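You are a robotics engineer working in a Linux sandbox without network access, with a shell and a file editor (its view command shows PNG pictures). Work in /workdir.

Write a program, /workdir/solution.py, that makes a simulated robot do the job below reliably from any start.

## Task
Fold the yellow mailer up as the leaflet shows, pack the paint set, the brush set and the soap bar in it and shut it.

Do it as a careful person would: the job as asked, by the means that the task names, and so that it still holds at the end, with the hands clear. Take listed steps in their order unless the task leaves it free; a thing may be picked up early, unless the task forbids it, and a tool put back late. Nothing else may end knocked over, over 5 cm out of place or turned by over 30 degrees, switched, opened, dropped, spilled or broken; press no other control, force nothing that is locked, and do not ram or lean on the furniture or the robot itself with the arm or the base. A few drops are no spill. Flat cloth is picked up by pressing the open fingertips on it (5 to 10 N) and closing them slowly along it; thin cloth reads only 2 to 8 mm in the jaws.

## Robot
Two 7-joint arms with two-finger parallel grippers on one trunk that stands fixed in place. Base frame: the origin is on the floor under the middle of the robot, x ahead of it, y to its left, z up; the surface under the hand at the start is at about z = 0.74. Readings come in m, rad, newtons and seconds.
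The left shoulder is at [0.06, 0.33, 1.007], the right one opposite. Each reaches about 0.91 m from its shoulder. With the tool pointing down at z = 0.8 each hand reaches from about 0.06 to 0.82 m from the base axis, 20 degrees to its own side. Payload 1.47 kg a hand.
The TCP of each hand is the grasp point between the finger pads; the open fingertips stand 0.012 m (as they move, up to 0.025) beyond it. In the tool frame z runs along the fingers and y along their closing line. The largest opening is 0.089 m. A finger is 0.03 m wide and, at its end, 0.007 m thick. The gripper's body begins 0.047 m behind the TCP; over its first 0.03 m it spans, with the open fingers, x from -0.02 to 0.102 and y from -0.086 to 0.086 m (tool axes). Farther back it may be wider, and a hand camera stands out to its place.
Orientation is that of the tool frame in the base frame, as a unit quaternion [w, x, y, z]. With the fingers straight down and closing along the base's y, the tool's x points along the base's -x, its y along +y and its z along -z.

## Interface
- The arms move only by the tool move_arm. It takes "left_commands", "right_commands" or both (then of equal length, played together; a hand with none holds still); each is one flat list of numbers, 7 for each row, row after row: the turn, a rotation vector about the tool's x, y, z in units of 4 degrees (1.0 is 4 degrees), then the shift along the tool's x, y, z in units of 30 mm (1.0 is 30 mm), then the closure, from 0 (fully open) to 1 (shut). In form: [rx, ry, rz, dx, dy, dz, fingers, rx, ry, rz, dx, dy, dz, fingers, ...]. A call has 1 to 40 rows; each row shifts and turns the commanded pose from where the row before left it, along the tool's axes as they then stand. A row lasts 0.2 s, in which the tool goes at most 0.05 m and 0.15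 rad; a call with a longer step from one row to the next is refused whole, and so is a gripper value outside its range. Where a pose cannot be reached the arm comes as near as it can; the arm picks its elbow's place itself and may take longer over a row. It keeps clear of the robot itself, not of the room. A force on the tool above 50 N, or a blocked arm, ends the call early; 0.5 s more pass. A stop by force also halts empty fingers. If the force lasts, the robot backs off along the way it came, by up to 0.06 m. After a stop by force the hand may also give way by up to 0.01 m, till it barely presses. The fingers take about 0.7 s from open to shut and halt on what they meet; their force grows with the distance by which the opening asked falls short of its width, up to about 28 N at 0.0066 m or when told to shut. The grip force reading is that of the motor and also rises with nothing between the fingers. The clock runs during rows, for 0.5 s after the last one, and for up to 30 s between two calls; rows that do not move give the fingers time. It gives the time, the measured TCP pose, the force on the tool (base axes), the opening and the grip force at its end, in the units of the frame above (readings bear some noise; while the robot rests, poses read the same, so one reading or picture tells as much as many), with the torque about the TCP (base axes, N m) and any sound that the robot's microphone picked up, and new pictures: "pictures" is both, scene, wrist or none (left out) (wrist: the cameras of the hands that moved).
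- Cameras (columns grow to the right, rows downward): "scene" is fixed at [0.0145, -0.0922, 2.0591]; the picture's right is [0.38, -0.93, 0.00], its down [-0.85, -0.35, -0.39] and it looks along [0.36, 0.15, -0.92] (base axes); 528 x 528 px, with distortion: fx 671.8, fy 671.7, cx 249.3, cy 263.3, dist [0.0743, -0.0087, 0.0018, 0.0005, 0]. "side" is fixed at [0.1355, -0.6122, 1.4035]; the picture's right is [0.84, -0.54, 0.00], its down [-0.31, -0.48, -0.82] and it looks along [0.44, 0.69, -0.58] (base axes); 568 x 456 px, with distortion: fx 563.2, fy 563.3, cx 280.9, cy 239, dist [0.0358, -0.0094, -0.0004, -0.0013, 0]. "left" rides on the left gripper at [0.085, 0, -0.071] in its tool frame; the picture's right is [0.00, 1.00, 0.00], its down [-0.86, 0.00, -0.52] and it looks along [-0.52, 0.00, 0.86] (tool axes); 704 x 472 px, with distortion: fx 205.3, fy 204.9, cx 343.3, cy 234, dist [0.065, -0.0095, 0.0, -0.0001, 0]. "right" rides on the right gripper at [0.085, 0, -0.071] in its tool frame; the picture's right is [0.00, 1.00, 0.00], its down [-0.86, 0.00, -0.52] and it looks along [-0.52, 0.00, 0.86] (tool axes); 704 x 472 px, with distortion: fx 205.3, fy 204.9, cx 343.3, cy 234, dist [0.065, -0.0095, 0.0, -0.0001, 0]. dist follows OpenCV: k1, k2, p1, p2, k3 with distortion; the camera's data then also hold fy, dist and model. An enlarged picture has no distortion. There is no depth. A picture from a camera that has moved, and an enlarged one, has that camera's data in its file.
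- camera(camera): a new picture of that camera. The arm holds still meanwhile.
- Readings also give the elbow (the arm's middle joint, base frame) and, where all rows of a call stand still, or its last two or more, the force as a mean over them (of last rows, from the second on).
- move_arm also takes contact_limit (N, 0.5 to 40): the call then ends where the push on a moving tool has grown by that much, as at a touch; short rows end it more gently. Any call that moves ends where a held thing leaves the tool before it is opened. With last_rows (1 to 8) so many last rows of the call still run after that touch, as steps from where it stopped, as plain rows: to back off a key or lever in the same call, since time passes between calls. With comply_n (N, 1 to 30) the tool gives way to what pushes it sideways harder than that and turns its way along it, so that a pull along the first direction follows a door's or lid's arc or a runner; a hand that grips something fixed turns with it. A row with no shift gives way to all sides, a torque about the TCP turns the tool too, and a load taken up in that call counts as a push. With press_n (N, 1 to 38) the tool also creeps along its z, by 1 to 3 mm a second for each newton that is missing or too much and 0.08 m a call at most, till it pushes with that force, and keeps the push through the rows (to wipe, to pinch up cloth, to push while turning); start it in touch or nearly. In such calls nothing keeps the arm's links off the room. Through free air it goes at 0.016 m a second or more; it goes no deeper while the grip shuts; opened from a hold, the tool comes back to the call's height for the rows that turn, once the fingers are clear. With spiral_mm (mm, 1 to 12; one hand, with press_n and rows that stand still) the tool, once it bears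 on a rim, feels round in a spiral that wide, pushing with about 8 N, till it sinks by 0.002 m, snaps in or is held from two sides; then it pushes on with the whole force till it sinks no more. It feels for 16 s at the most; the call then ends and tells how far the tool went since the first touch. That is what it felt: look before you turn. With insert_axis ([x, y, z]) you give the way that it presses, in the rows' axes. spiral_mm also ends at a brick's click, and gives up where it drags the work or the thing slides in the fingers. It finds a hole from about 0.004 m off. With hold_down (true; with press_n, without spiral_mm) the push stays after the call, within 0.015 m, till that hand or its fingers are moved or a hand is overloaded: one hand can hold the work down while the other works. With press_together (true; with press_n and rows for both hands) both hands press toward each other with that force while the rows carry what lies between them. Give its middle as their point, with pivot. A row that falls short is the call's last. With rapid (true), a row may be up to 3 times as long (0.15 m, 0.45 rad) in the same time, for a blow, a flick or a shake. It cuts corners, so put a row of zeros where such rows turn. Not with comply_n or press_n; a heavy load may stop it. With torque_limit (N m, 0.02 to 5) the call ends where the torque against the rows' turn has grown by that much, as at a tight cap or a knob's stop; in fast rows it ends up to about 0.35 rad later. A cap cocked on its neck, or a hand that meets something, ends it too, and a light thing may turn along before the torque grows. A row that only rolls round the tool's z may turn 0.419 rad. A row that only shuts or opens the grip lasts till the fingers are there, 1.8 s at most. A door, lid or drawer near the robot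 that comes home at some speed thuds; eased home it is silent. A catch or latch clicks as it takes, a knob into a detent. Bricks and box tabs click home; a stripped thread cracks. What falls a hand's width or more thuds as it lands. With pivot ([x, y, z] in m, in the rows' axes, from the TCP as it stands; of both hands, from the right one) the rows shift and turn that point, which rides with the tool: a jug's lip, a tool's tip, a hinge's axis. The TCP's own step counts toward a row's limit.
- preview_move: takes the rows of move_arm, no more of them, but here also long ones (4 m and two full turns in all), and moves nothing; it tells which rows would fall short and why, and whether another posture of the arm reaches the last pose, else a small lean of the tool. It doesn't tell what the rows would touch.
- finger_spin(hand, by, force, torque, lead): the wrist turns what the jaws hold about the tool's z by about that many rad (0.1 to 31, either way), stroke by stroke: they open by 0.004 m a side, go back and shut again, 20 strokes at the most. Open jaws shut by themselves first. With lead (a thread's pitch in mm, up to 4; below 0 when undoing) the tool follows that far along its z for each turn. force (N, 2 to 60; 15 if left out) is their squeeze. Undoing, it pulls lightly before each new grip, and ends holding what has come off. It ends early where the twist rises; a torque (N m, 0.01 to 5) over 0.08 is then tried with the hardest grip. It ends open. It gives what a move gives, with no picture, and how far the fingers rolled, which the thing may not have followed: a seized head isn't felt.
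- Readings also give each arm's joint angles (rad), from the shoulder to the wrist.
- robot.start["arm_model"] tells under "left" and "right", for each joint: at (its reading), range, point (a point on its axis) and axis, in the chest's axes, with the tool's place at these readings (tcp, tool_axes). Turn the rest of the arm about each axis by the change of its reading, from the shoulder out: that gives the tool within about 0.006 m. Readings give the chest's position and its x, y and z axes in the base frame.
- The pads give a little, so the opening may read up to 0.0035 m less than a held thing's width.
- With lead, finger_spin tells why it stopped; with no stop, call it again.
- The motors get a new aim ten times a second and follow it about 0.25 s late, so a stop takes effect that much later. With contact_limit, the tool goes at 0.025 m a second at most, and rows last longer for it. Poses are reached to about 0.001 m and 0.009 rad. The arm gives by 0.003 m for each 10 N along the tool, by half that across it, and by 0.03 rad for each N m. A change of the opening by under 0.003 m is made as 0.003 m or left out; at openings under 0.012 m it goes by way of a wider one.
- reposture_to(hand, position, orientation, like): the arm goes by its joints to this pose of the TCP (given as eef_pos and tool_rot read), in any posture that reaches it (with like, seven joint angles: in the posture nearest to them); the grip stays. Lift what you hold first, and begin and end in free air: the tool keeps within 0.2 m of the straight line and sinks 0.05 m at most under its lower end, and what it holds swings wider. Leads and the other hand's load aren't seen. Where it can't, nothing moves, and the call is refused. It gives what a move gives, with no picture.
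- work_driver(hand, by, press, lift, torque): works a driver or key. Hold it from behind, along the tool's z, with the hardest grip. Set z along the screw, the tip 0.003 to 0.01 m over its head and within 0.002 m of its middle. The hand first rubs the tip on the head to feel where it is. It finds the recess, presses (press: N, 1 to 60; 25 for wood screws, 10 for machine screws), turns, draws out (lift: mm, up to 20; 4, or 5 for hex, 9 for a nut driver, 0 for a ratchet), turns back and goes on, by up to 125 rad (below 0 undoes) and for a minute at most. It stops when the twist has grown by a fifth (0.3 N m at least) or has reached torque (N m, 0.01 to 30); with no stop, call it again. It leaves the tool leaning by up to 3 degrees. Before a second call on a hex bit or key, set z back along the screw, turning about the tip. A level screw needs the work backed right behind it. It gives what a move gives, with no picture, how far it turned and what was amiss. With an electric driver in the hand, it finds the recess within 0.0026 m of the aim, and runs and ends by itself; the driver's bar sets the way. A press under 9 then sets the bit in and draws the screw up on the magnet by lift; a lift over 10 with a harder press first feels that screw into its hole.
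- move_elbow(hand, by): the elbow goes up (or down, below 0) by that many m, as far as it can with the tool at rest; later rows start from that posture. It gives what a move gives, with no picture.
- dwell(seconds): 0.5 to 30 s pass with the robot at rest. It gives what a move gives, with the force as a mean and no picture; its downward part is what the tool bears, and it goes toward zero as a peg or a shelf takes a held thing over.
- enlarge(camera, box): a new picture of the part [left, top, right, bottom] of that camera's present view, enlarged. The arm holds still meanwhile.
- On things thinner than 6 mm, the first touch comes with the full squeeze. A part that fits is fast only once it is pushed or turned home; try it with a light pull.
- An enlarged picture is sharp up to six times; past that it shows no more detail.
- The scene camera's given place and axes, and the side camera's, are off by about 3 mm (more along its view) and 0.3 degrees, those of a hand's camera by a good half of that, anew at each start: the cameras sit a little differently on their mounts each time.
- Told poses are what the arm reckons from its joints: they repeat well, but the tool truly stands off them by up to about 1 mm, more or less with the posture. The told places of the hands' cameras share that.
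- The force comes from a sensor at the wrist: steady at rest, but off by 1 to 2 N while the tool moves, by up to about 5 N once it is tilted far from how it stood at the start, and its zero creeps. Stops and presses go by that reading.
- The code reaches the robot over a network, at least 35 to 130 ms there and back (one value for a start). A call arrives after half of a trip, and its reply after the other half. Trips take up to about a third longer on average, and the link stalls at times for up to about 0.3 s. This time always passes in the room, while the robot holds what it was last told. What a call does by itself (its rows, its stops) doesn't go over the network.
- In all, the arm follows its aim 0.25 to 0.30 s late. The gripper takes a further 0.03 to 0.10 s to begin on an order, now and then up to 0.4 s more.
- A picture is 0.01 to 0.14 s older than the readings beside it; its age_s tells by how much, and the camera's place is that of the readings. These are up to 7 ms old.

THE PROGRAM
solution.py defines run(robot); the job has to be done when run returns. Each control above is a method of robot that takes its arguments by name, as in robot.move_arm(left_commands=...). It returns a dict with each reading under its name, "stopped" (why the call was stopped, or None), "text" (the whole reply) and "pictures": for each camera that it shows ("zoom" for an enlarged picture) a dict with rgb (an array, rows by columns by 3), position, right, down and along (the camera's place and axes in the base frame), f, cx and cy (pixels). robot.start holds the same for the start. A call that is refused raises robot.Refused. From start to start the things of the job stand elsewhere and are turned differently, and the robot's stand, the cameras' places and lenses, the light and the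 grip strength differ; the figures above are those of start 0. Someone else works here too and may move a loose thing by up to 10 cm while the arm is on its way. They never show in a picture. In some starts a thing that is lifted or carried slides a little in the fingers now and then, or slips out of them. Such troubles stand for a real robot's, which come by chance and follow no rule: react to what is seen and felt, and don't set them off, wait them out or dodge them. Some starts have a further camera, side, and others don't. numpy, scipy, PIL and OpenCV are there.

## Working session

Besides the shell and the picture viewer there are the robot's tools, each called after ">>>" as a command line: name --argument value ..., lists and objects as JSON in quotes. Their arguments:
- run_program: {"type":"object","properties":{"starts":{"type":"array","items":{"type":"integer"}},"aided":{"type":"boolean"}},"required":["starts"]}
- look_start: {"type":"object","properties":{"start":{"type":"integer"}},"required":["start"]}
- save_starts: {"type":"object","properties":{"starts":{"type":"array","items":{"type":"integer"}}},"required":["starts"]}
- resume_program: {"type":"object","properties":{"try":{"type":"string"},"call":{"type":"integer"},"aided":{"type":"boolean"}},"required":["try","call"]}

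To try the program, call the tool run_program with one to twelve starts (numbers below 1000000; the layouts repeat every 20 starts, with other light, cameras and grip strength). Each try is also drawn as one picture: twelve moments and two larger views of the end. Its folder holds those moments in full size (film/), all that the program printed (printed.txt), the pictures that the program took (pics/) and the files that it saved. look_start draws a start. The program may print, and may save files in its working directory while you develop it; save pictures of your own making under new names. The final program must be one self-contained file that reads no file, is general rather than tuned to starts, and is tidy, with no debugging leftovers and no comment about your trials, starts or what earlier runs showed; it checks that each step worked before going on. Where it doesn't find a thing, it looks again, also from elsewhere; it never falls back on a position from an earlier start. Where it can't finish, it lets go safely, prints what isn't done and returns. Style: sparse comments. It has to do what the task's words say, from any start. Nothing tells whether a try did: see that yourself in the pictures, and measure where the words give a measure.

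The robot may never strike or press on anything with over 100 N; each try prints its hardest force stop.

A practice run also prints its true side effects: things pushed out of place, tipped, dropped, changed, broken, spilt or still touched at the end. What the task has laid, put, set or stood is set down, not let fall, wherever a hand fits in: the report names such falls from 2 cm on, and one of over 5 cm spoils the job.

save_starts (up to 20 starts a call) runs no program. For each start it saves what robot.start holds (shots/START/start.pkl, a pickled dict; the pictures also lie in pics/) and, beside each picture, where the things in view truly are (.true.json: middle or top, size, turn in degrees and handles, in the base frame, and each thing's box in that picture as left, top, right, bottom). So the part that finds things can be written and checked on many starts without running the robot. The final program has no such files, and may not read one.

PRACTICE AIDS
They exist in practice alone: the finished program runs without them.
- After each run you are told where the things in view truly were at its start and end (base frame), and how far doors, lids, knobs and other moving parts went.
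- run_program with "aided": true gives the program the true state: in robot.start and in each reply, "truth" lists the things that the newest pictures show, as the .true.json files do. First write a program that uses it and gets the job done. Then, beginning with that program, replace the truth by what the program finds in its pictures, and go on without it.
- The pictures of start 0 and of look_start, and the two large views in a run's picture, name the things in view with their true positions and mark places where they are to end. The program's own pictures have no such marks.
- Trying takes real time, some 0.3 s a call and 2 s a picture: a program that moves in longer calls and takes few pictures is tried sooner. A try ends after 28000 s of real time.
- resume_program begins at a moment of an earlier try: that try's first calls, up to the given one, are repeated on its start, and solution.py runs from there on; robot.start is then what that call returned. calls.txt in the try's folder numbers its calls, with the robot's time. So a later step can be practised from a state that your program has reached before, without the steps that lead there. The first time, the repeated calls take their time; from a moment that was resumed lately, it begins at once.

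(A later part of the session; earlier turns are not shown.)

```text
truly, at the end (base frame, m): yellow mailer middle [0.527, -0.001, 0.741], turned -89.0 degrees; paint set middle [0.525, 0.015, 0.752], turned -179.0 degrees; yellow mailer inside top [0.531, -0.001, 0.743], turned -89.0 degrees; brush set middle [0.515, -0.006, 0.769], turned 90.0 degrees; soap bar middle [0.517, -0.048, 0.752], turned 179.0 degrees; yellow mailer right wall top middle [0.528, -0.092, 0.804], turned to 91.8 degrees (shut 90.0, open 0.0); yellow mailer left wall top middle [0.526, 0.089, 0.804], turned to 94.9 degrees (shut 90.0, open 0.0); yellow mailer right front ear middle [0.493, -0.092, 0.772], turned to 89.5 degrees (shut 90.0, open 0.0); yellow mailer left front ear middle [0.491, 0.088, 0.772], turned to 89.5 degrees (shut 90.0, open 0.0); yellow mailer right outer wall middle [0.528, -0.095, 0.773], turned to 89.6 degrees (shut 90.0, open 0.0); yellow mailer left outer wall middle [0.526, 0.092, 0.773], turned to 89.6 degrees (shut 90.0, open 0.0); yellow mailer right lid wing middle [0.528, -0.084, 0.779], turned to 89.0 degrees (shut 90.0, open 0.0); yellow mailer right inner wall middle [0.528, -0.088, 0.773], turned to 87.6 degrees (shut 90.0, open 0.0); yellow mailer left lid wing middle [0.526, 0.081, 0.779], turned to 88.0 degrees (shut 90.0, open 0.0); yellow mailer left inner wall middle [0.526, 0.086, 0.773], turned to 85.5 degrees (shut 90.0, open 0.0); yellow mailer left back ear middle [0.559, 0.089, 0.771], turned to 89.6 degrees (shut 90.0, open 0.0)
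truly, parts that move: yellow mailer left front ear turns from 90 (shut) to 0 (open) degrees: -0 at the start, -0.1 to 149.8 on the way, 89.5 at the end; yellow mailer front wall turns from 90 (shut) to 0 (open) degrees: 0 at the start, 0 to 134.2 on the way, 89.2 at the end; yellow mailer left outer wall turns from 90 (shut) to 0 (open) degrees: 0 at the start, 0 to 90.4 on the way, 89.6 at the end; yellow mailer left wall top turns from 90 (shut) to 0 (open) degrees: 0 at the start, -0.1 to 98.5 on the way, 94.9 at the end; yellow mailer left inner wall turns from 90 (shut) to 0 (open) degrees: 0 at the start, 0 to 109 on the way, 85.5 at the end; yellow mailer right front ear turns from 90 (shut) to 0 (open) degrees: -0 at the start, -0.2 to 149.6 on the way, 89.5 at the end; yellow mailer right wall top turns from 90 (shut) to 0 (open) degrees: 0 at the start, -0.1 to 98.2 on the way, 91.8 at the end; yellow mailer right inner wall turns from 90 (shut) to 0 (open) degrees: 0 at the start, 0 to 109.2 on the way, 87.6 at the end
== done 384 mishaps []

start 11: the program ran to its end; ended at 838 s after 375 calls; force stops 0; side effects: none; picture: runs/057_start11/film.png
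truly, at the start (base frame, m): yellow mailer middle [0.454, -0.043, 0.741], turned -87.0 degrees; paint set middle [0.491, 0.246, 0.749], turned 61.0 degrees; yellow mailer inside top [0.458, -0.043, 0.743], turned -87.0 degrees; brush set middle [0.369, -0.49, 0.748], turned 85.0 degrees; soap bar middle [0.585, 0.145, 0.749], turned -108.0 degrees; yellow mailer left inner wall middle [0.444, 0.151, 0.741], turned to 0.0 degrees (shut 90.0, open 0.0); yellow mailer left wall top middle [0.445, 0.117, 0.741], turned to 0.0 degrees (shut 90.0, open 0.0); yellow mailer left outer wall middle [0.447, 0.082, 0.741], turned to 0.0 degrees (shut 90.0, open 0.0); yellow mailer right inner wall middle [0.464, -0.237, 0.741], turned to 0.0 degrees (shut 90.0, open 0.0); yellow mailer right wall top middle [0.462, -0.202, 0.741], turned to 0.0 degrees (shut 90.0, open 0.0); yellow mailer right front ear middle [0.368, -0.165, 0.741], turned to -0.0 degrees (shut 90.0, open 0.0); yellow mailer left front ear middle [0.356, 0.07, 0.741], turned to -0.0 degrees (shut 90.0, open 0.0); yellow mailer right outer wall middle [0.46, -0.168, 0.741], turned to 0.0 degrees (shut 90.0, open 0.0); yellow mailer left back ear middle [0.539, 0.079, 0.741], turned to 0.0 degrees (shut 90.0, open 0.0); yellow mailer right back ear middle [0.551, -0.155, 0.741], turned to 0.0 degrees (shut 90.0, open 0.0); yellow mailer front wall middle [0.361, -0.048, 0.741], turned to 0.0 degrees (shut 90.0, open 0.0)
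truly, at the end (base frame, m): yellow mailer middle [0.526, 0.001, 0.741], turned -89.0 degrees; paint set middle [0.523, 0.02, 0.752], turned -179.0 degrees; yellow mailer inside top [0.53, 0.001, 0.743], turned -89.0 degrees; brush set middle [0.513, 0.0, 0.769], turned 91.0 degrees; soap bar middle [0.517, -0.043, 0.752], turned -1.0 degrees; yellow mailer left wall top middle [0.526, 0.091, 0.804], turned to 92.9 degrees (shut 90.0, open 0.0); yellow mailer right wall top middle [0.527, -0.089, 0.804], turned to 92.7 degrees (shut 90.0, open 0.0); yellow mailer left front ear middle [0.491, 0.091, 0.772], turned to 89.5 degrees (shut 90.0, open 0.0); yellow mailer right front ear middle [0.493, -0.09, 0.772], turned to 89.5 degrees (shut 90.0, open 0.0); yellow mailer left outer wall middle [0.526, 0.094, 0.773], turned to 89.6 degrees (shut 90.0, open 0.0); yellow mailer right outer wall middle [0.527, -0.093, 0.773], turned to 89.6 degrees (shut 90.0, open 0.0); yellow mailer left lid wing middle [0.526, 0.083, 0.779], turned to 89.0 degrees (shut 90.0, open 0.0); yellow mailer left inner wall middle [0.526, 0.087, 0.773], turned to 86.4 degrees (shut 90.0, open 0.0); yellow mailer right lid wing middle [0.528, -0.081, 0.779], turned to 89.0 degrees (shut 90.0, open 0.0); yellow mailer right inner wall middle [0.527, -0.085, 0.773], turned to 86.7 degrees (shut 90.0, open 0.0); yellow mailer left back ear middle [0.559, 0.091, 0.771], turned to 89.6 degrees (shut 90.0, open 0.0)
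truly, parts that move: yellow mailer left inner wall turns from 90 (shut) to 0 (open) degrees: 0 at the start, 0 to 109.7 on the way, 86.4 at the end; yellow mailer left wall top turns from 90 (shut) to 0 (open) degrees: 0 at the start, 0 to 98.3 on the way, 92.9 at the end; yellow mailer left outer wall turns from 90 (shut) to 0 (open) degrees: 0 at the start, 0 to 90.4 on the way, 89.6 at the end; yellow mailer right inner wall turns from 90 (shut) to 0 (open) degrees: 0 at the start, 0 to 110.6 on the way, 86.7 at the end; yellow mailer right wall top turns from 90 (shut) to 0 (open) degrees: 0 at the start, 0 to 98.9 on the way, 92.7 at the end; yellow mailer right front ear turns from 90 (shut) to 0 (open) degrees: -0 at the start, -0.3 to 149.7 on the way, 89.5 at the end; yellow mailer left front ear turns from 90 (shut) to 0 (open) degrees: -0 at the start, -0.2 to 148.4 on the way, 89.5 at the end; yellow mailer right outer wall turns from 90 (shut) to 0 (open) degrees: 0 at the start, 0 to 92.6 on the way, 89.6 at the end
== done 375 mishaps []

start 14: the program ran to its end; ended at 932 s after 428 calls; force stops 0; side effects: none; picture: runs/057_start14/film.png
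truly, at the start (base frame, m): yellow mailer middle [0.505, -0.097, 0.741], turned -102.0 degrees; paint set middle [0.479, 0.232, 0.749], turned -24.0 degrees; yellow mailer inside top [0.508, -0.098, 0.743], turned -102.0 degrees; brush set middle [0.543, -0.395, 0.748], turned -138.0 degrees; soap bar middle [0.65, 0.273, 0.749], turned 123.0 degrees; yellow mailer left front ear middle [0.44, 0.037, 0.741], turned to -0.0 degrees (shut 90.0, open 0.0); yellow mailer left inner wall middle [0.545, 0.093, 0.741], turned to 0.0 degrees (shut 90.0, open 0.0); yellow mailer left wall top middle [0.538, 0.06, 0.741], turned to 0.0 degrees (shut 90.0, open 0.0); yellow mailer right front ear middle [0.39, -0.192, 0.741], turned to -0.0 degrees (shut 90.0, open 0.0); yellow mailer left outer wall middle [0.531, 0.025, 0.741], turned to 0.0 degrees (shut 90.0, open 0.0); yellow mailer right outer wall middle [0.478, -0.219, 0.741], turned to 0.0 degrees (shut 90.0, open 0.0); yellow mailer right wall top middle [0.471, -0.253, 0.741], turned to 0.0 degrees (shut 90.0, open 0.0); yellow mailer front wall middle [0.414, -0.077, 0.741], turned to 0.0 degrees (shut 90.0, open 0.0); yellow mailer right inner wall middle [0.464, -0.287, 0.741], turned to 0.0 degrees (shut 90.0, open 0.0); yellow mailer right back ear middle [0.57, -0.231, 0.741], turned to 0.0 degrees (shut 90.0, open 0.0); yellow mailer back wall middle [0.596, -0.116, 0.741], turned to -0.0 degrees (shut 90.0, open 0.0)
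truly, at the end (base frame, m): yellow mailer middle [0.525, 0.002, 0.741], turned -90.0 degrees; paint set middle [0.527, 0.021, 0.752], turned -180.0 degrees; yellow mailer inside top [0.529, 0.002, 0.743], turned -90.0 degrees; soap bar middle [0.516, -0.043, 0.752], turned 179.0 degrees; yellow mailer left wall top middle [0.524, 0.092, 0.804], turned to 93.1 degrees (shut 90.0, open 0.0); yellow mailer right wall top middle [0.525, -0.088, 0.805], turned to 90.1 degrees (shut 90.0, open 0.0); yellow mailer left front ear middle [0.49, 0.092, 0.772], turned to 89.5 degrees (shut 90.0, open 0.0); yellow mailer right front ear middle [0.491, -0.089, 0.772], turned to 89.5 degrees (shut 90.0, open 0.0); yellow mailer left outer wall middle [0.524, 0.095, 0.773], turned to 89.6 degrees (shut 90.0, open 0.0); yellow mailer right outer wall middle [0.526, -0.092, 0.773], turned to 89.6 degrees (shut 90.0, open 0.0); yellow mailer left lid wing middle [0.524, 0.084, 0.779], turned to 89.0 degrees (shut 90.0, open 0.0); yellow mailer left inner wall middle [0.524, 0.088, 0.773], turned to 86.3 degrees (shut 90.0, open 0.0); yellow mailer right lid wing middle [0.526, -0.081, 0.779], turned to 89.0 degrees (shut 90.0, open 0.0); yellow mailer right inner wall middle [0.525, -0.085, 0.773], turned to 89.3 degrees (shut 90.0, open 0.0); yellow mailer left back ear middle [0.557, 0.092, 0.771], turned to 89.6 degrees (shut 90.0, open 0.0); yellow mailer lid middle [0.525, 0.002, 0.802], turned to 91.1 degrees (shut 90.0, open 0.0)
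truly, parts that move: yellow mailer left front ear turns from 90 (shut) to 0 (open) degrees: -0 at the start, -0.4 to 150.5 on the way, 89.5 at the end; yellow mailer left inner wall turns from 90 (shut) to 0 (open) degrees: 0 at the start, 0 to 109.9 on the way, 86.3 at the end; yellow mailer left wall top turns from 90 (shut) to 0 (open) degrees: 0 at the start, 0 to 99.5 on the way, 93.1 at the end; yellow mailer right front ear turns from 90 (shut) to 0 (open) degrees: -0 at the start, -0.4 to 148.4 on the way, 89.5 at the end; yellow mailer left outer wall turns from 90 (shut) to 0 (open) degrees: 0 at the start, 0 to 90.4 on the way, 89.6 at the end; yellow mailer right outer wall turns from 90 (shut) to 0 (open) degrees: 0 at the start, 0 to 92.8 on the way, 89.6 at the end; yellow mailer right wall top turns from 90 (shut) to 0 (open) degrees: 0 at the start, -0.1 to 98.3 on the way, 90.1 at the end; yellow mailer front wall turns from 90 (shut) to 0 (open) degrees: 0 at the start, 0 to 134.5 on the way, 89.3 at the end
== done 428 mishaps ['#278 stopped in row 37 (left hand): the held thing left', '#298 stopped in row 26 (left hand): the held thing left']

start 15: the program ran to its end; ended at 834 s after 378 calls; force stops 0; side effects: none; picture: runs/057_start15/film.png
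truly, at the start (base frame, m): yellow mailer middle [0.558, 0.07, 0.741], turned -85.0 degrees; paint set middle [0.697, 0.336, 0.749], turned 89.0 degrees; yellow mailer inside top [0.562, 0.07, 0.743], turned -85.0 degrees; brush set middle [0.516, -0.281, 0.748], turned -173.0 degrees; soap bar middle [0.584, 0.476, 0.749], turned 77.0 degrees; yellow mailer right front ear middle [0.476, -0.055, 0.741], turned to -0.0 degrees (shut 90.0, open 0.0); yellow mailer right outer wall middle [0.568, -0.055, 0.741], turned to 0.0 degrees (shut 90.0, open 0.0); yellow mailer right wall top middle [0.571, -0.09, 0.741], turned to 0.0 degrees (shut 90.0, open 0.0); yellow mailer front wall middle [0.466, 0.062, 0.741], turned to 0.0 degrees (shut 90.0, open 0.0); yellow mailer right inner wall middle [0.574, -0.124, 0.741], turned to 0.0 degrees (shut 90.0, open 0.0); yellow mailer right back ear middle [0.659, -0.04, 0.741], turned to 0.0 degrees (shut 90.0, open 0.0); yellow mailer back wall middle [0.651, 0.077, 0.741], turned to -0.0 degrees (shut 90.0, open 0.0); yellow mailer left inner wall middle [0.543, 0.263, 0.741], turned to 0.0 degrees (shut 90.0, open 0.0); yellow mailer left front ear middle [0.458, 0.179, 0.741], turned to -0.0 degrees (shut 90.0, open 0.0); yellow mailer left wall top middle [0.545, 0.229, 0.741], turned to 0.0 degrees (shut 90.0, open 0.0); yellow mailer left outer wall middle [0.548, 0.194, 0.741], turned to 0.0 degrees (shut 90.0, open 0.0)
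truly, at the end (base frame, m): yellow mailer middle [0.522, -0.003, 0.741], turned -89.0 degrees; paint set middle [0.527, 0.013, 0.752], turned -179.0 degrees; yellow mailer inside top [0.526, -0.003, 0.743], turned -89.0 degrees; brush set middle [0.512, -0.007, 0.769], turned 90.0 degrees; soap bar middle [0.517, -0.05, 0.752], turned 180.0 degrees; yellow mailer right wall top middle [0.523, -0.093, 0.804], turned to 92.8 degrees (shut 90.0, open 0.0); yellow mailer left wall top middle [0.521, 0.087, 0.804], turned to 92.8 degrees (shut 90.0, open 0.0); yellow mailer right front ear middle [0.489, -0.094, 0.772], turned to 89.5 degrees (shut 90.0, open 0.0); yellow mailer left front ear middle [0.487, 0.087, 0.772], turned to 89.5 degrees (shut 90.0, open 0.0); yellow mailer right outer wall middle [0.523, -0.097, 0.773], turned to 89.6 degrees (shut 90.0, open 0.0); yellow mailer left outer wall middle [0.521, 0.091, 0.773], turned to 89.6 degrees (shut 90.0, open 0.0); yellow mailer right lid wing middle [0.523, -0.085, 0.779], turned to 89.0 degrees (shut 90.0, open 0.0); yellow mailer right inner wall middle [0.523, -0.089, 0.773], turned to 86.6 degrees (shut 90.0, open 0.0); yellow mailer left lid wing middle [0.522, 0.079, 0.779], turned to 89.0 degrees (shut 90.0, open 0.0); yellow mailer left inner wall middle [0.521, 0.083, 0.773], turned to 86.5 degrees (shut 90.0, open 0.0); yellow mailer right back ear middle [0.557, -0.093, 0.771], turned to 89.6 degrees (shut 90.0, open 0.0)
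truly, parts that move: yellow mailer right front ear turns from 90 (shut) to 0 (open) degrees: -0 at the start, -0.5 to 146.6 on the way, 89.5 at the end; yellow mailer right outer wall turns from 90 (shut) to 0 (open) degrees: 0 at the start, 0 to 92.8 on the way, 89.6 at the end; yellow mailer right wall top turns from 90 (shut) to 0 (open) degrees: 0 at the start, 0 to 98.2 on the way, 92.8 at the end; yellow mailer front wall turns from 90 (shut) to 0 (open) degrees: 0 at the start, 0 to 134.5 on the way, 89.3 at the end; yellow mailer right inner wall turns from 90 (shut) to 0 (open) degrees: 0 at the start, 0 to 108 on the way, 86.6 at the end; yellow mailer right back ear turns from 90 (shut) to 0 (open) degrees: 0 at the start, -1.2 to 152.3 on the way, 89.6 at the end; yellow mailer back wall turns from 90 (shut) to 0 (open) degrees: -0 at the start, -0.2 to 136.1 on the way, 91.1 at the end; yellow mailer left inner wall turns from 90 (shut) to 0 (open) degrees: 0 at the start, 0 to 109.3 on the way, 86.5 at the end
== done 378 mishaps []

start 16: the program ran to its end; ended at 851 s after 395 calls; force stops 0; side effects: none; picture: runs/057_start16/film.png
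truly, at the start (base frame, m): yellow mailer middle [0.392, 0.094, 0.741], turned -99.0 degrees; paint set middle [0.55, 0.302, 0.749], turned 77.0 degrees; yellow mailer inside top [0.396, 0.093, 0.743], turned -99.0 degrees; brush set middle [0.417, -0.283, 0.748], turned -87.0 degrees; soap bar middle [0.521, 0.431, 0.749], turned -153.0 degrees; yellow mailer right back ear middle [0.464, -0.037, 0.741], turned to 0.0 degrees (shut 90.0, open 0.0); yellow mailer right outer wall middle [0.372, -0.029, 0.741], turned to 0.0 degrees (shut 90.0, open 0.0); yellow mailer right lid wing middle [0.558, -0.04, 0.741], turned to 0.0 degrees (shut 90.0, open 0.0); yellow mailer right wall top middle [0.367, -0.064, 0.741], turned to 0.0 degrees (shut 90.0, open 0.0); yellow mailer back wall middle [0.484, 0.079, 0.741], turned to -0.0 degrees (shut 90.0, open 0.0); yellow mailer right inner wall middle [0.361, -0.098, 0.741], turned to 0.0 degrees (shut 90.0, open 0.0); yellow mailer lid middle [0.574, 0.064, 0.741], turned to -0.0 degrees (shut 90.0, open 0.0); yellow mailer right front ear middle [0.283, -0.007, 0.741], turned to -0.0 degrees (shut 90.0, open 0.0); yellow mailer left inner wall middle [0.423, 0.286, 0.741], turned to 0.0 degrees (shut 90.0, open 0.0); yellow mailer left wall top middle [0.418, 0.252, 0.741], turned to 0.0 degrees (shut 90.0, open 0.0); yellow mailer front wall middle [0.301, 0.109, 0.741], turned to 0.0 degrees (shut 90.0, open 0.0)
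truly, at the end (base frame, m): yellow mailer middle [0.525, -0.001, 0.741], turned -89.0 degrees; paint set middle [0.525, 0.017, 0.752], turned -179.0 degrees; yellow mailer inside top [0.529, -0.001, 0.743], turned -89.0 degrees; brush set middle [0.513, -0.005, 0.769], turned 92.0 degrees; soap bar middle [0.518, -0.048, 0.752], turned 0.0 degrees; yellow mailer left wall top middle [0.523, 0.09, 0.804], turned to 92.9 degrees (shut 90.0, open 0.0); yellow mailer right wall top middle [0.527, -0.091, 0.804], turned to 92.7 degrees (shut 90.0, open 0.0); yellow mailer right front ear middle [0.492, -0.091, 0.772], turned to 89.5 degrees (shut 90.0, open 0.0); yellow mailer left front ear middle [0.489, 0.089, 0.772], turned to 89.5 degrees (shut 90.0, open 0.0); yellow mailer left outer wall middle [0.523, 0.093, 0.773], turned to 89.6 degrees (shut 90.0, open 0.0); yellow mailer right outer wall middle [0.527, -0.094, 0.773], turned to 89.6 degrees (shut 90.0, open 0.0); yellow mailer left lid wing middle [0.523, 0.082, 0.779], turned to 89.0 degrees (shut 90.0, open 0.0); yellow mailer left inner wall middle [0.523, 0.086, 0.773], turned to 86.4 degrees (shut 90.0, open 0.0); yellow mailer right lid wing middle [0.527, -0.083, 0.779], turned to 89.0 degrees (shut 90.0, open 0.0); yellow mailer right inner wall middle [0.527, -0.087, 0.773], turned to 86.7 degrees (shut 90.0, open 0.0); yellow mailer left back ear middle [0.556, 0.09, 0.771], turned to 89.6 degrees (shut 90.0, open 0.0)
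truly, parts that move: yellow mailer right back ear turns from 90 (shut) to 0 (open) degrees: 0 at the start, -1.3 to 153.1 on the way, 89.6 at the end; yellow mailer right outer wall turns from 90 (shut) to 0 (open) degrees: 0 at the start, 0 to 93.5 on the way, 89.6 at the end; yellow mailer right lid wing turns from 90 (shut) to 0 (open) degrees: 0 at the start, 0 to 94.4 on the way, 89 at the end; yellow mailer right wall top turns from 90 (shut) to 0 (open) degrees: 0 at the start, 0 to 98.2 on the way, 92.7 at the end; yellow mailer back wall turns from 90 (shut) to 0 (open) degrees: -0 at the start, -0.7 to 135.9 on the way, 91.1 at the end; yellow mailer right inner wall turns from 90 (shut) to 0 (open) degrees: 0 at the start, 0 to 108.3 on the way, 86.7 at the end; yellow mailer lid turns from 90 (shut) to 0 (open) degrees: -0 at the start, -1.5 to 91.1 on the way, 91.1 at the end; yellow mailer right front ear turns from 90 (shut) to 0 (open) degrees: -0 at the start, -0 to 148.1 on the way, 89.5 at the end
== done 395 mishaps ['#248 stopped in row 21 (left hand): the held thing left', '#265 stopped in row 2 (left hand): the held thing left ']
```

```bash
cd /workdir
dev/log 057:5 | cut -c1-220 | head -24; dev/log 057:1 | sed -n '/== 5/,/== 7/p' | cut -c1-240
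```

```text
#### runs/057_start5
== 0 ('survey', ()) #0 t0 31:50
 #2 reposture left [ 0.1 -0.3 -0.5  2.3  0.4  1.4  1.1]
  look #6 0.92 [527.2 -75.2   2.5] err [2.2 0.8 0.5]  
== 1 ('raise_front', ()) #6 t15 32:09
 #13 t33 l [539.5 379.1  42. ] e[ 19.4 -30.9   3. ] a0.9 F[-0.1 -0.1 -0.1] g36.3 stopped in row 7 (left hand): the held thing left the tool; the commanded pose is now the measured one
raise front: stopped in row 7 (left hand): the held thing left the tool; the commanded pose is now the measured one
  MISHAP #13 l [539.5 379.1  42. ] g36.3 F[-0.1 -0.1 -0.1] [ 0.2  0.3 -0.3  2.2  0.1  0.7 -0.2] r [ 400.4 -370.1  265.2] g88.9 F[-0.9 -0.1  0.3] [ 0.2 -0.4 -0.6  2.3  0.4  1.4  1.1]
   truly  soap bar [602. 294.  27.] paint set [626. 279.   9.] brush set [ 714. -300.    8.]
  look #23 0.93 [527.4 -75.1   2.5] err [2.4 0.9 0.5]  
raise front: the soap bar couldn't be picked up
  MISHAP #93 l [400.2 370.5 264.6] g88.4 F[0.1 0.5 0.2] [-0.  -0.3 -0.4  2.3  0.4  1.4  1. ] r [ 400.2 -369.6  264.3] g88.9 F[-0.4 -0.4 -0.2] [ 0.2 -0.3 -0.6  2.3  0.4  1.4  1.1]
   truly  soap bar [602. 294.  27.] paint set [626. 279.   9.] brush set [ 714. -300.    8.]
  look #101 0.93 [527.5 -75.    2.5] err [2.5 1.  0.5]  
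raise front: the soap bar couldn't be picked up
  MISHAP #171 l [400.5 372.2 264.4] g88.9 F[0.1 0.5 0.2] [-0.  -0.3 -0.4  2.2  0.4  1.4  1. ] r [ 401.7 -370.   263.1] g88.9 F[-1.1 -0.6 -0.7] [ 0.2 -0.3 -0.6  2.3  0.4  1.4  1.1]
   truly  soap bar [602. 294.  27.] paint set [626. 279.   9.] brush set [ 714. -300.    8.]
  look #179 0.93 [527.5 -74.8   2.5] err [2.5 1.2 0.5]  
raise front: the soap bar couldn't be picked up
  MISHAP #249 l [400.1 372.  264.5] g88.9 F[-0.3  0.5  0.2] [-0.1 -0.3 -0.4  2.2  0.4  1.5  1. ] r [ 399.3 -370.3  264.9] g88.9 F[-0.6 -0.6 -0.5] [ 0.2 -0.4 -0.6  2.3  0.4  1.4  1.1]
   truly  soap bar [602. 294.  27.] paint set [626. 279.   9.] brush set [ 714. -300.    8.]
  look #257 0.95 [527.6 -75.    2.5] err [2.6 1.  0.5]  
raise front: the soap bar couldn't be picked up
  MISHAP #327 l [400.1 371.4 264.5] g88.9 F[0.  0.7 0.2] [-0.1 -0.3 -0.4  2.3  0.4  1.4  1. ] r [ 399.5 -370.9  264.9] g88.9 F[-0.4  0.2 -0.6] [ 0.2 -0.3 -0.6  2.3  0.4  1.4  1.1]
== 5 ('roll_side', ('right',)) #197 t434 43:00
  look #201 0.91 [522.1   0.1  -0.1] err [ 2.1  0.1 -0.1]  back:72 front:80/84 lbe:85 lfe:82 rbe:84 rfe:83
 #207 t451 l [457.9  40.9  49. ] e[ 2.4 -2.2 15.2] a2.9 F[-0.3  0.2 -0.4] g2.8 stopped in row 8 (left hand): the force on the tool passed its limit at 50 N (the readings are from after the 
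roll side: stopped in row 8 (left hand): the force on the tool passed its limit at 50 N (the readings are from after the stop); the commanded pose is now the measured one
  MISHAP #207 l [457.9  40.9  49. ] g2.8 F[-0.3  0.2 -0.4] [0.4 0.2 0.2 2.3 0.1 0.4 2.1] r [ 399.7 -370.2  265.4] g88.8 F[-0.9 -0.5 -0.9] [ 0.1 -0.3 -0.5  2.3  0.4  1.4  1.1]
   truly back:69 front:83 lbe:85 lfe:81 rbe:83 rfe:82 soap bar [406. 406.   9.] paint set [546. 410.   9.] brush set [ 522. -411.    8.]
  look #218 0.95 [526.9  -7.2  -0.3] err [ 1.9 -0.2 -0.3]  lfe:81 rbe:83/86 rfe:82 ro:10
  look #222 0.90 [526.5  -6.7  -0.3] err [ 1.5  0.3 -0.3]  back:69 front:80/85 lbe:85 lfe:81 rbe:83/86 rfe:82
  look #234 0.82 [521.1   0.4  -0.1] err [ 2.1  0.4 -0.1]  back:68 front:80/84 lbe:85 lfe:81 rbe:82/86 rfe:82
 #242 r q [-1.45  1.4   1.31  2.2  -0.68  0.82 -2.9 ]
   low #252 r [ -5.6 -83.2   8.6] g32.8 F[-0.1 -0.5  2.6]
   pinched #253 r [ -6.1 -89.7   9.7] g9.2 F[1.7 2.5 1.9]
 #254 SOUND heard: click, click
   swept #254 r [ -6.  -93.3   4.3] g14.4 F[0.  1.3 0.1]
   swept #255 r [ -6.6 -92.1   4.9] g14.4 F[-0.3  1.4 -0.5]
   seated #262 r [ -3.9 -86.7  65. ] g0.0 F[-6.5 -4.5 26. ]
 #267 reposture right [ 0.1 -0.3 -0.5  2.3  0.4  1.4  1.1]
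  look #270 0.98 [525.2  -0.2  -0.4] err [ 2.2 -0.2 -0.4]  lfe:81 ri:86/90 rt:93/90
== 6 ('roll_side', ('left',)) #270 t560 46:13
  look #274 0.95 [525.2  -1.   -0.4] err [ 2.2 -1.  -0.4]  lfe:81 ri:86/90 rt:93/90
  look #286 0.90 [522.1   1.    0.4] err [ 2.1 -1.   0.4]  lfe:81 ri:86/90 rt:93/90
 #294 l q [-1.46  1.4   1.31  2.2  -0.69  0.82 -2.9 ]
   low #298 l [-6.1 82.7  8.7] g32.8 F[-0.2  0.   2.4]
   pinched #299 l [-5.9 90.9  9.8] g9.6 F[0.5 2.2 2.3]
 #300 SOUND heard: click, click
   swept #300 l [-6.4 92.8  4.4] g13.6 F[-0.4 -1.1  0.1]
   swept #301 l [-6.  92.4  4.2] g13.6 F[ 0.1 -0.7  0.2]
 #304 t625 r [516.4 -45.9  53.9] e[  1.    1.8 -11.4] a0.3 F[ 0.   1.2 -0.7] g30.0 stopped in row 3 (right hand): the held thing left the tool; the commanded pose is now the measured one
   seated #309 l [-4. 87. 65.] g0.0 F[-8.4  7.3 27.1]
 #314 reposture left [ 0.1 -0.3 -0.5  2.3  0.4  1.4  1.1]
  look #317 0.97 [524.8   1.8   1. ] err [ 2.8  0.8 -0. ]  li:86/90 lt:93 ri:86/90 rt:93/90
== 7 ('pack', ('soap bar',)) #317 t650 48:34
```

```bash
cd /workdir && for s in 3 4 7 10 11 14 15 16; do dev/log 057:$s | grep -E '####|MISHAP|truly|thud|slid|^ #[0-9]+ t' | grep -v "row [23] (.* hand): the held" | cut -c1-150 | sed 's/ F\[[^]]*\] \[.*//' ; done; grep -h "look #" runs/057*/log.txt | awk '{print $3}' | sort | head -8 | tr '\n' ' '; for s in 1 3 4 7 10 11 14 15 16; do echo -n "$s: "; dev/log 057:$s | grep -E 'swept|click' | awk '{printf ($1=="swept")?"s":"C"}'; echo; done
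```

```text
#### runs/057_start3
   slid [ -0.8  -2.2 -35.9] true [ 1.3 -0.1 10.1] #265
   slid [ -1.6  -1.3 -36.4] true [ 2.4 -0.9 11.6] #289
   slid [ -2.9   0.4 -38.3] true [ 1.9  0.2 10.7] #313
#### runs/057_start4
 #12 t34 l [449.1 344.5  42.2] e[  -0.9 -145.5    3.5] a45.5 F[ 0.  -0.3 -0.1] g47.5 stopped in row 5 (left hand): the held thing left the tool; the c
  MISHAP #12 l [449.1 344.5  42.2] g47.5
   truly  soap bar [559. 423.   9.] paint set [449. 292.   9.] brush set [ 511. -328.    8.]
   slid [ -1.5   0.8 -36.2] true [ 1.1 -0.4  8.8] #283
 #302 t628 l [495.4 320.   43.8] e[-6.3 41.2 -0.9] a17.5 F[-0.2  0.2  0.3] g47.5 stopped in row 11 (left hand): the held thing left the tool; the comm
  MISHAP #302 l [495.4 320.   43.8] g47.5
   truly li:86 lt:93 soap bar [515. -43.  12.] paint set [487. 377.   9.] brush set [ 520. -409.    8.]
   slid [ -3.5  -0.3 -35.9] true [ 1.3  0.  11.1] #325
   slid [ -2.1   0.4 -38. ] true [-1.5 -0.5 10. ] #349
#### runs/057_start7
   slid [ -3.9  -0.7 -36.2] true [ 1.2  0.1 10.8] #242
   slid [ -3.7   0.1 -35.9] true [ 1.9  0.5 12.1] #267
   slid [ -0.1   0.  -37.8] true [ 4.1 -0.  10.1] #290
#### runs/057_start10
 #256 t532 l [515.9  88.   64.9] e[-0.3 -2.3 12.4] a0.6 F[-7.4  6.2 24.8] g0.0 
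   slid [  0.1   0.1 -36. ] true [ 0.2 -0.7  9. ] #277
   slid [ -0.3  -0.6 -35.5] true [ 3.1 -0.8 11.5] #301
   slid [  0.6  -3.1 -37.3] true [2.6 0.6 8.6] #325
#### runs/057_start11
   slid [ -0.1  -2.2 -35.7] true [ 1.5 -0.2 10.3] #268
   slid [  2.2  -2.  -36.2] true [3.3 0.4 8.8] #292
   slid [ -1.5  -2.7 -38.4] true [ 1.8 -0.1  9.6] #316
#### runs/057_start14
 #86 t163 l [442.5  40.1   5.7] e[ 5.2 -0.6 12. ] a0.9 F[ 0.1  2.1 14.3] g70.5 
 #87 t164 l [442.5  39.8   5.6] e[ 6.1 -0.9 13. ] a1.1 F[ 0.   3.2 17.8] g71.3 
 #278 t597 l [503.9 217.8  44.3] e[ 0.9  0.2 -0.8] a0.4 F[-0.4  0.1  0.1] g37.3 stopped in row 37 (left hand): the held thing left the tool; the comma
  MISHAP #278 l [503.9 217.8  44.3] g37.3
   truly li:86 lt:93 soap bar [503. 219.   9.] paint set [521. 505.   9.] brush set [ 518. -411.    8.]
 #298 t634 l [504.2 237.6  44.6] e[ 0.5 20.2 -0.4] a85.3 F[-0.2  0.1 -0.2] g35.9 stopped in row 26 (left hand): the held thing left the tool; the comm
  MISHAP #298 l [504.2 237.6  44.6] g35.9
   truly li:86 lt:93 soap bar [503. 240.   9.] paint set [521. 505.   9.] brush set [ 518. -411.    8.]
   slid [ -3.1   0.9 -35.4] true [ 1.8  0.1 12.6] #321
   slid [ -2.9  -0.8 -35.5] true [-0.   0.1 11.6] #346
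   slid [ -0.2   0.9 -37.6] true [0.5 0.3 8.4] #369
#### runs/057_start15
   slid [  0.1  -0.  -36.3] true [-0.5  2.1 10.7] #270
   slid [ -1.4   2.1 -36.9] true [-1.7  1.3 11.1] #295
   slid [ -1.5   0.2 -38.4] true [0.8 0.1 8.6] #318
#### runs/057_start16
 #184 t402 r [517.5 -88.2  65.9] e[ 0.5  2.  12.2] a0.3 F[-6.7 -5.8 23.5] g0.0 
 #248 t531 l [502.  246.3  45.1] e[-0.5 29.7  0. ] a123.3 F[-0.6  0.2  0.1] g37.6 stopped in row 21 (left hand): the held thing left the tool; the com
  MISHAP #248 l [502.  246.3  45.1] g37.6
   truly li:86 lt:93 ri:87 soap bar [503. 248.   9.] paint set [407. 384.   9.] brush set [ 522. -410.    8.]
  MISHAP #265 l [501.9 291.4  42. ] g36.5
   truly li:86 lt:93 soap bar [502. 290.   9.] paint set [407. 384.   9.] brush set [ 522. -410.    8.]
   slid [ -1.4   0.1 -35.8] true [2.1 1.6 9.2] #288
   slid [ -2.2   1.  -36.1] true [ 2.6  1.7 11.9] #313
   slid [  0.6  -1.4 -36.9] true [ 1.9 -0.4 10.1] #336
0.69 0.72 0.73 0.73 0.77 0.78 0.78 0.78 1: CssCss
3: CssCss
4: CssCss
7: CssCss
10: CssCss
11: sCssCss
14: CssCss
15: CssCss
16: CssCss
```

```bash
cd /workdir && wc -l src/*.py && cat src/core.py
```

```text
  284 src/core.py
   98 src/dev.py
  156 src/fold.py
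  535 src/job.py
   26 src/main.py
  289 src/sight.py
 1388 total
import re
from contextlib import suppress

import cv2
import numpy as np
from scipy.spatial import cKDTree
from scipy.spatial.transform import Rotation

# Lengths are in mm and angles in degrees; the origin lies on the table top, under the base frame's z axis.
TABLE = np.array([0.0, 0.0, 0.74])
OPEN = 88.7
CARD = 2.6
HIGH = 265
REACH = 700
X, Y, Z = np.eye(3)
DOWN = np.diag([-1.0, 1.0, -1.0])
SIDE = {"left": 1, "right": -1}
SHOULDER = {hand: np.array([60.0, 330 * k, 267]) for hand, k in SIDE.items()}
REST = [0.1, -0.3, -0.5, 2.3, 0.4, 1.4, 1.1]
OTHER = {"left": "right", "right": "left"}


class Trouble(Exception):
    pass


class OutOfReach(Trouble):
    pass


def vec(*a):
    return np.array(a, float)


def unit(v):
    return v / np.linalg.norm(v)


def sin(a):
    return np.sin(np.radians(a))


def cos(a):
    return np.cos(np.radians(a))


def bearing(v):
    return np.degrees(np.arctan2(v[1], v[0]))


def wrap(a, period=360):
    return (a + period / 2) % period - period / 2


def turn(axis, angle):
    return Rotation.from_rotvec(unit(axis) * np.radians(angle)).as_matrix()


def steps(a, b, size):
    return np.linspace(a, b, max(1, int(np.ceil(abs(b - a) / size))) + 1)[1:]


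def aim(along, camera):
    """Tool axes with the fingers pointing along one direction and the camera toward another."""
    z = unit(along)
    x = unit(camera - z * (camera @ z))
    return np.column_stack([x, np.cross(z, x), z])


def swing(along):
    axis = np.cross(-Z, along)
    size = np.linalg.norm(axis)
    return turn(axis, np.degrees(np.arctan2(size, -along[2]))) if size > 1e-9 else np.eye(3)


def finger_reach(gap):
    return np.sqrt(55 ** 2 - (max(gap, 0) / 2 - 8.9) ** 2) - 30


class Pose:
    """A frame; for a hand, the point between its fingertips and the opening."""

    def __init__(self, p, R=np.eye(3), gap=None):
        self.p, self.R, self.gap = np.array(p, float), R, gap

    def __matmul__(self, other):
        if isinstance(other, Pose):
            return Pose(self.p + self.R @ other.p, self.R @ other.R, other.gap)
        return np.asarray(other, float) @ self.R.T + self.p

    def inverse(self):
        return Pose(-self.R.T @ self.p, self.R.T)

    def moved(self, by):
        return Pose(self.p + by, self.R, self.gap)

    def back(self, by):
        return self.moved(-by * self.R[:, 2])

    def opened(self, gap):
        return Pose(self.p, self.R, gap)

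    def tcp(self):
        return self.p - self.R[:, 2] * finger_reach(self.gap)

    @property
    def heading(self):
        return bearing(self.R[:, 0])


def about(point, axis, angle):
    R = turn(axis, angle)
    return Pose(point - R @ point, R)


def flat(x, y, heading):
    return Pose([x, y, 0], turn(Z, heading))


def between(a, b, part):
    return flat(*(a.p + (b.p - a.p) * part)[:2], a.heading + wrap(b.heading - a.heading) * part)


def apart(a, b):
    """How far two places differ, a degree counting as 2 mm."""
    return np.linalg.norm((a.p - b.p)[:2]) + 2 * abs(wrap(a.heading - b.heading))


def resting(hand):
    out = SIDE[hand] * Y
    return Pose(vec(400, 0, HIGH) + out * 370, aim(-Z - out * 0.7, out), OPEN)


def wrist_from_shoulder(hand, pose):
    return pose.back(271).p - SHOULDER[hand]


def within_reach(hand, pose):
    """The pose, drawn in toward the shoulder at the same height if the arm would be stretched."""
    arm = wrist_from_shoulder(hand, pose)
    level = arm * (1, 1, 0)
    return pose.moved(-unit(level) * max(0, np.linalg.norm(level) - np.sqrt(max(0, REACH ** 2 - arm[2] ** 2))))


def need(condition, otherwise):
    if not condition:
        raise Trouble(otherwise)


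class Arms:
    def __init__(self, robot):
        self.robot = robot
        self.last = dict(robot.start)
        self.aimed = {h: self.pose(h) for h in SIDE}
        self.holding = set()
        self.clicks = 0

    def pose(self, hand):
        w, x, y, z = self.last[hand + "_tool_rot"]
        R = Rotation.from_quat([x, y, z, w]).as_matrix()
        gap = min(self.gap(hand), OPEN)
        return Pose((self.last[hand + "_eef_pos"] - TABLE) * 1e3 + R[:, 2] * finger_reach(gap), R, gap)

    def gap(self, hand):
        return self.last[hand + "_finger_gap"] * 1e3

    def force(self, hand):
        return np.array(self.last[hand + "_ft_force"])

    def call(self, name, **arguments):
        try:
            reply = getattr(self.robot, name)(**arguments)
        except self.robot.Refused as refusal:
            raise Trouble(str(refusal))
        self.last.update(reply)
        self.clicks += sum(line.count("click") for line in reply["text"].splitlines() if line.startswith("heard"))
        return reply

    def go(self, speed=200, spin=40, rest=0, options=None, **paths):
        """Runs the hands through lists of poses together; returns why it was stopped, if it was."""
        paths = {h: p if isinstance(p, list) else [p] for h, p in paths.items()}
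        trail = {h: [self.aimed[h]] for h in paths}
        for i in range(max(map(len, paths.values()))):
            legs, count = {}, 1
            for h, path in paths.items():
                a, b = trail[h][-1], path[min(i, len(path) - 1)]
                b = b.opened(a.gap) if b.gap is None else b
                legs[h] = a, b, Rotation.from_matrix(a.R.T @ b.R).as_rotvec()
                angle = np.linalg.norm(legs[h][2])
                way = np.linalg.norm(b.tcp() - a.tcp())
                count = max(count, int(np.ceil(max(way / speed, np.degrees(angle) / spin) * 5 - 1e-6)))
            for h, (a, b, rv) in legs.items():
                for t in np.arange(1, count + 1) / count:
                    R = a.R @ Rotation.from_rotvec(rv * t).as_matrix()
                    trail[h].append(Pose(a.p + (b.p - a.p) * t, R, a.gap + (b.gap - a.gap) * t))
        for poses in trail.values():
            poses += poses[-1:] * rest
        done, total = 0, len(poses) - 1
        while done < total:
            part = {h: [self.aimed[h]] + t[done + 1:done + 41] for h, t in trail.items()}
            rows = {h + "_commands": [x for a, b in zip(t, t[1:]) for x in self.row(a, b)] for h, t in part.items()}
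            reply = self.call("move_arm", **rows, **(options or {}))
            stopped = reply["stopped"]
            for h, t in part.items():
                self.aimed[h] = t[-1]
            self.log(paths, stopped)
            for h, t in part.items():
                if not stopped and h + " hand out of reach" in reply["text"] and self.strayed(h):
                    self.aimed[h] = self.pose(h).opened(t[-1].gap)
                    raise OutOfReach(f"the {h} hand fell short")
            if not stopped:
                done += 40
                continue
            for h in part:
                self.aimed[h] = self.pose(h)
            lost = re.search(r"row (\d+) \((\w+) hand\): the held thing left", stopped)
            if not lost and options and "contact_limit" in options and "passed its limit" not in stopped:
                return stopped
            if not lost or lost[2] in self.holding:
                raise Trouble(stopped)
            # Resting fingers that come off the card also count as a lost hold.
            done += int(lost[1]) - 1
            for h, t in trail.items():
                t[done] = self.aimed[h]
        return None

    def strayed(self, hand, by=4):
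        aimed, pose = self.aimed[hand], self.pose(hand)
        angle = np.degrees(Rotation.from_matrix(aimed.R.T @ pose.R).magnitude())
        return max(np.linalg.norm(aimed.tcp() - pose.tcp()), 2 * angle) > by + np.linalg.norm(self.force(hand)) / 2

    def log(self, hands, stopped):
        pass

    @staticmethod
    def row(a, b):
        rv = np.degrees(Rotation.from_matrix(a.R.T @ b.R).as_rotvec()) / 4
        shift = a.R.T @ (b.tcp() - a.tcp()) / 30
        return [float(x) for x in (*rv, *shift, np.clip(1 - b.gap / OPEN, 0, 1))]

    @staticmethod
    def roll_of(hand, pose, wrist=0.0):
        """The roll about the fingers, counted so that the last joint is near the given angle."""
        roll = bearing(-(swing(pose.R[:, 2]).T @ pose.R)[:, 0])
        middle = bearing(wrist_from_shoulder(hand, pose)) + (178 + np.degrees(wrist)) * SIDE[hand]
        return middle + wrap(roll - middle)

    def route(self, hand, goal, height):
        """Poses up to a safe height, over to above the goal and down to it."""
        a = self.aimed[hand]
        goal = goal.opened(a.gap) if goal.gap is None else goal
        p, q = (vec(*t.p[:2], max(t.p[2], height)) for t in (a, goal))
        r0, r1 = self.roll_of(hand, a, self.last[hand + "_joint angles"][6]), self.roll_of(hand, goal)
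        path = [Pose(p, a.R, a.gap)]
        for t in steps(0, 1, 1 / (1 + abs(r1 - r0) // 45)):
            R = swing(unit(a.R[:, 2] * (1 - t) + goal.R[:, 2] * t)) @ turn(Z, r0 + (r1 - r0) * t) @ DOWN
            path.append(Pose(p + (q - p) * t, R, a.gap + (goal.gap - a.gap) * t))
        return [within_reach(hand, pose) for pose in path] + [goal]

    def travel(self, hand, goal, height=HIGH):
        if self.strayed(hand, 3):
            self.aimed[hand] = self.pose(hand).opened(self.aimed[hand].gap)
        try:
            self.go(speed=240, spin=42, **{hand: self.route(hand, goal, height)})
        except OutOfReach:
            self.unwind(hand)
            self.go(speed=240, spin=42, **{hand: self.route(hand, goal, HIGH)})

    def unwind(self, hand):
        """Brings the arm to its resting posture by its joints."""
        pose = self.aimed[hand]
        if abs(pose.p[1]) < 300:
            with suppress(OutOfReach):
                self.go(**{hand: pose.moved(Z * max(0, HIGH + 60 - pose.p[2]))})
        self.reposture(hand, resting(hand), REST)

    def reposture(self, hand, goal, like):
        goal = goal.opened(self.aimed[hand].gap)
        x, y, z, w = Rotation.from_matrix(goal.R).as_quat().tolist()
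        self.call("reposture_to", hand=hand, position=(goal.tcp() / 1e3 + TABLE).tolist(), orientation=[w, x, y, z], like=like)
        self.aimed[hand] = goal

    def dwell(self, seconds):
        self.call("dwell", seconds=seconds)
```

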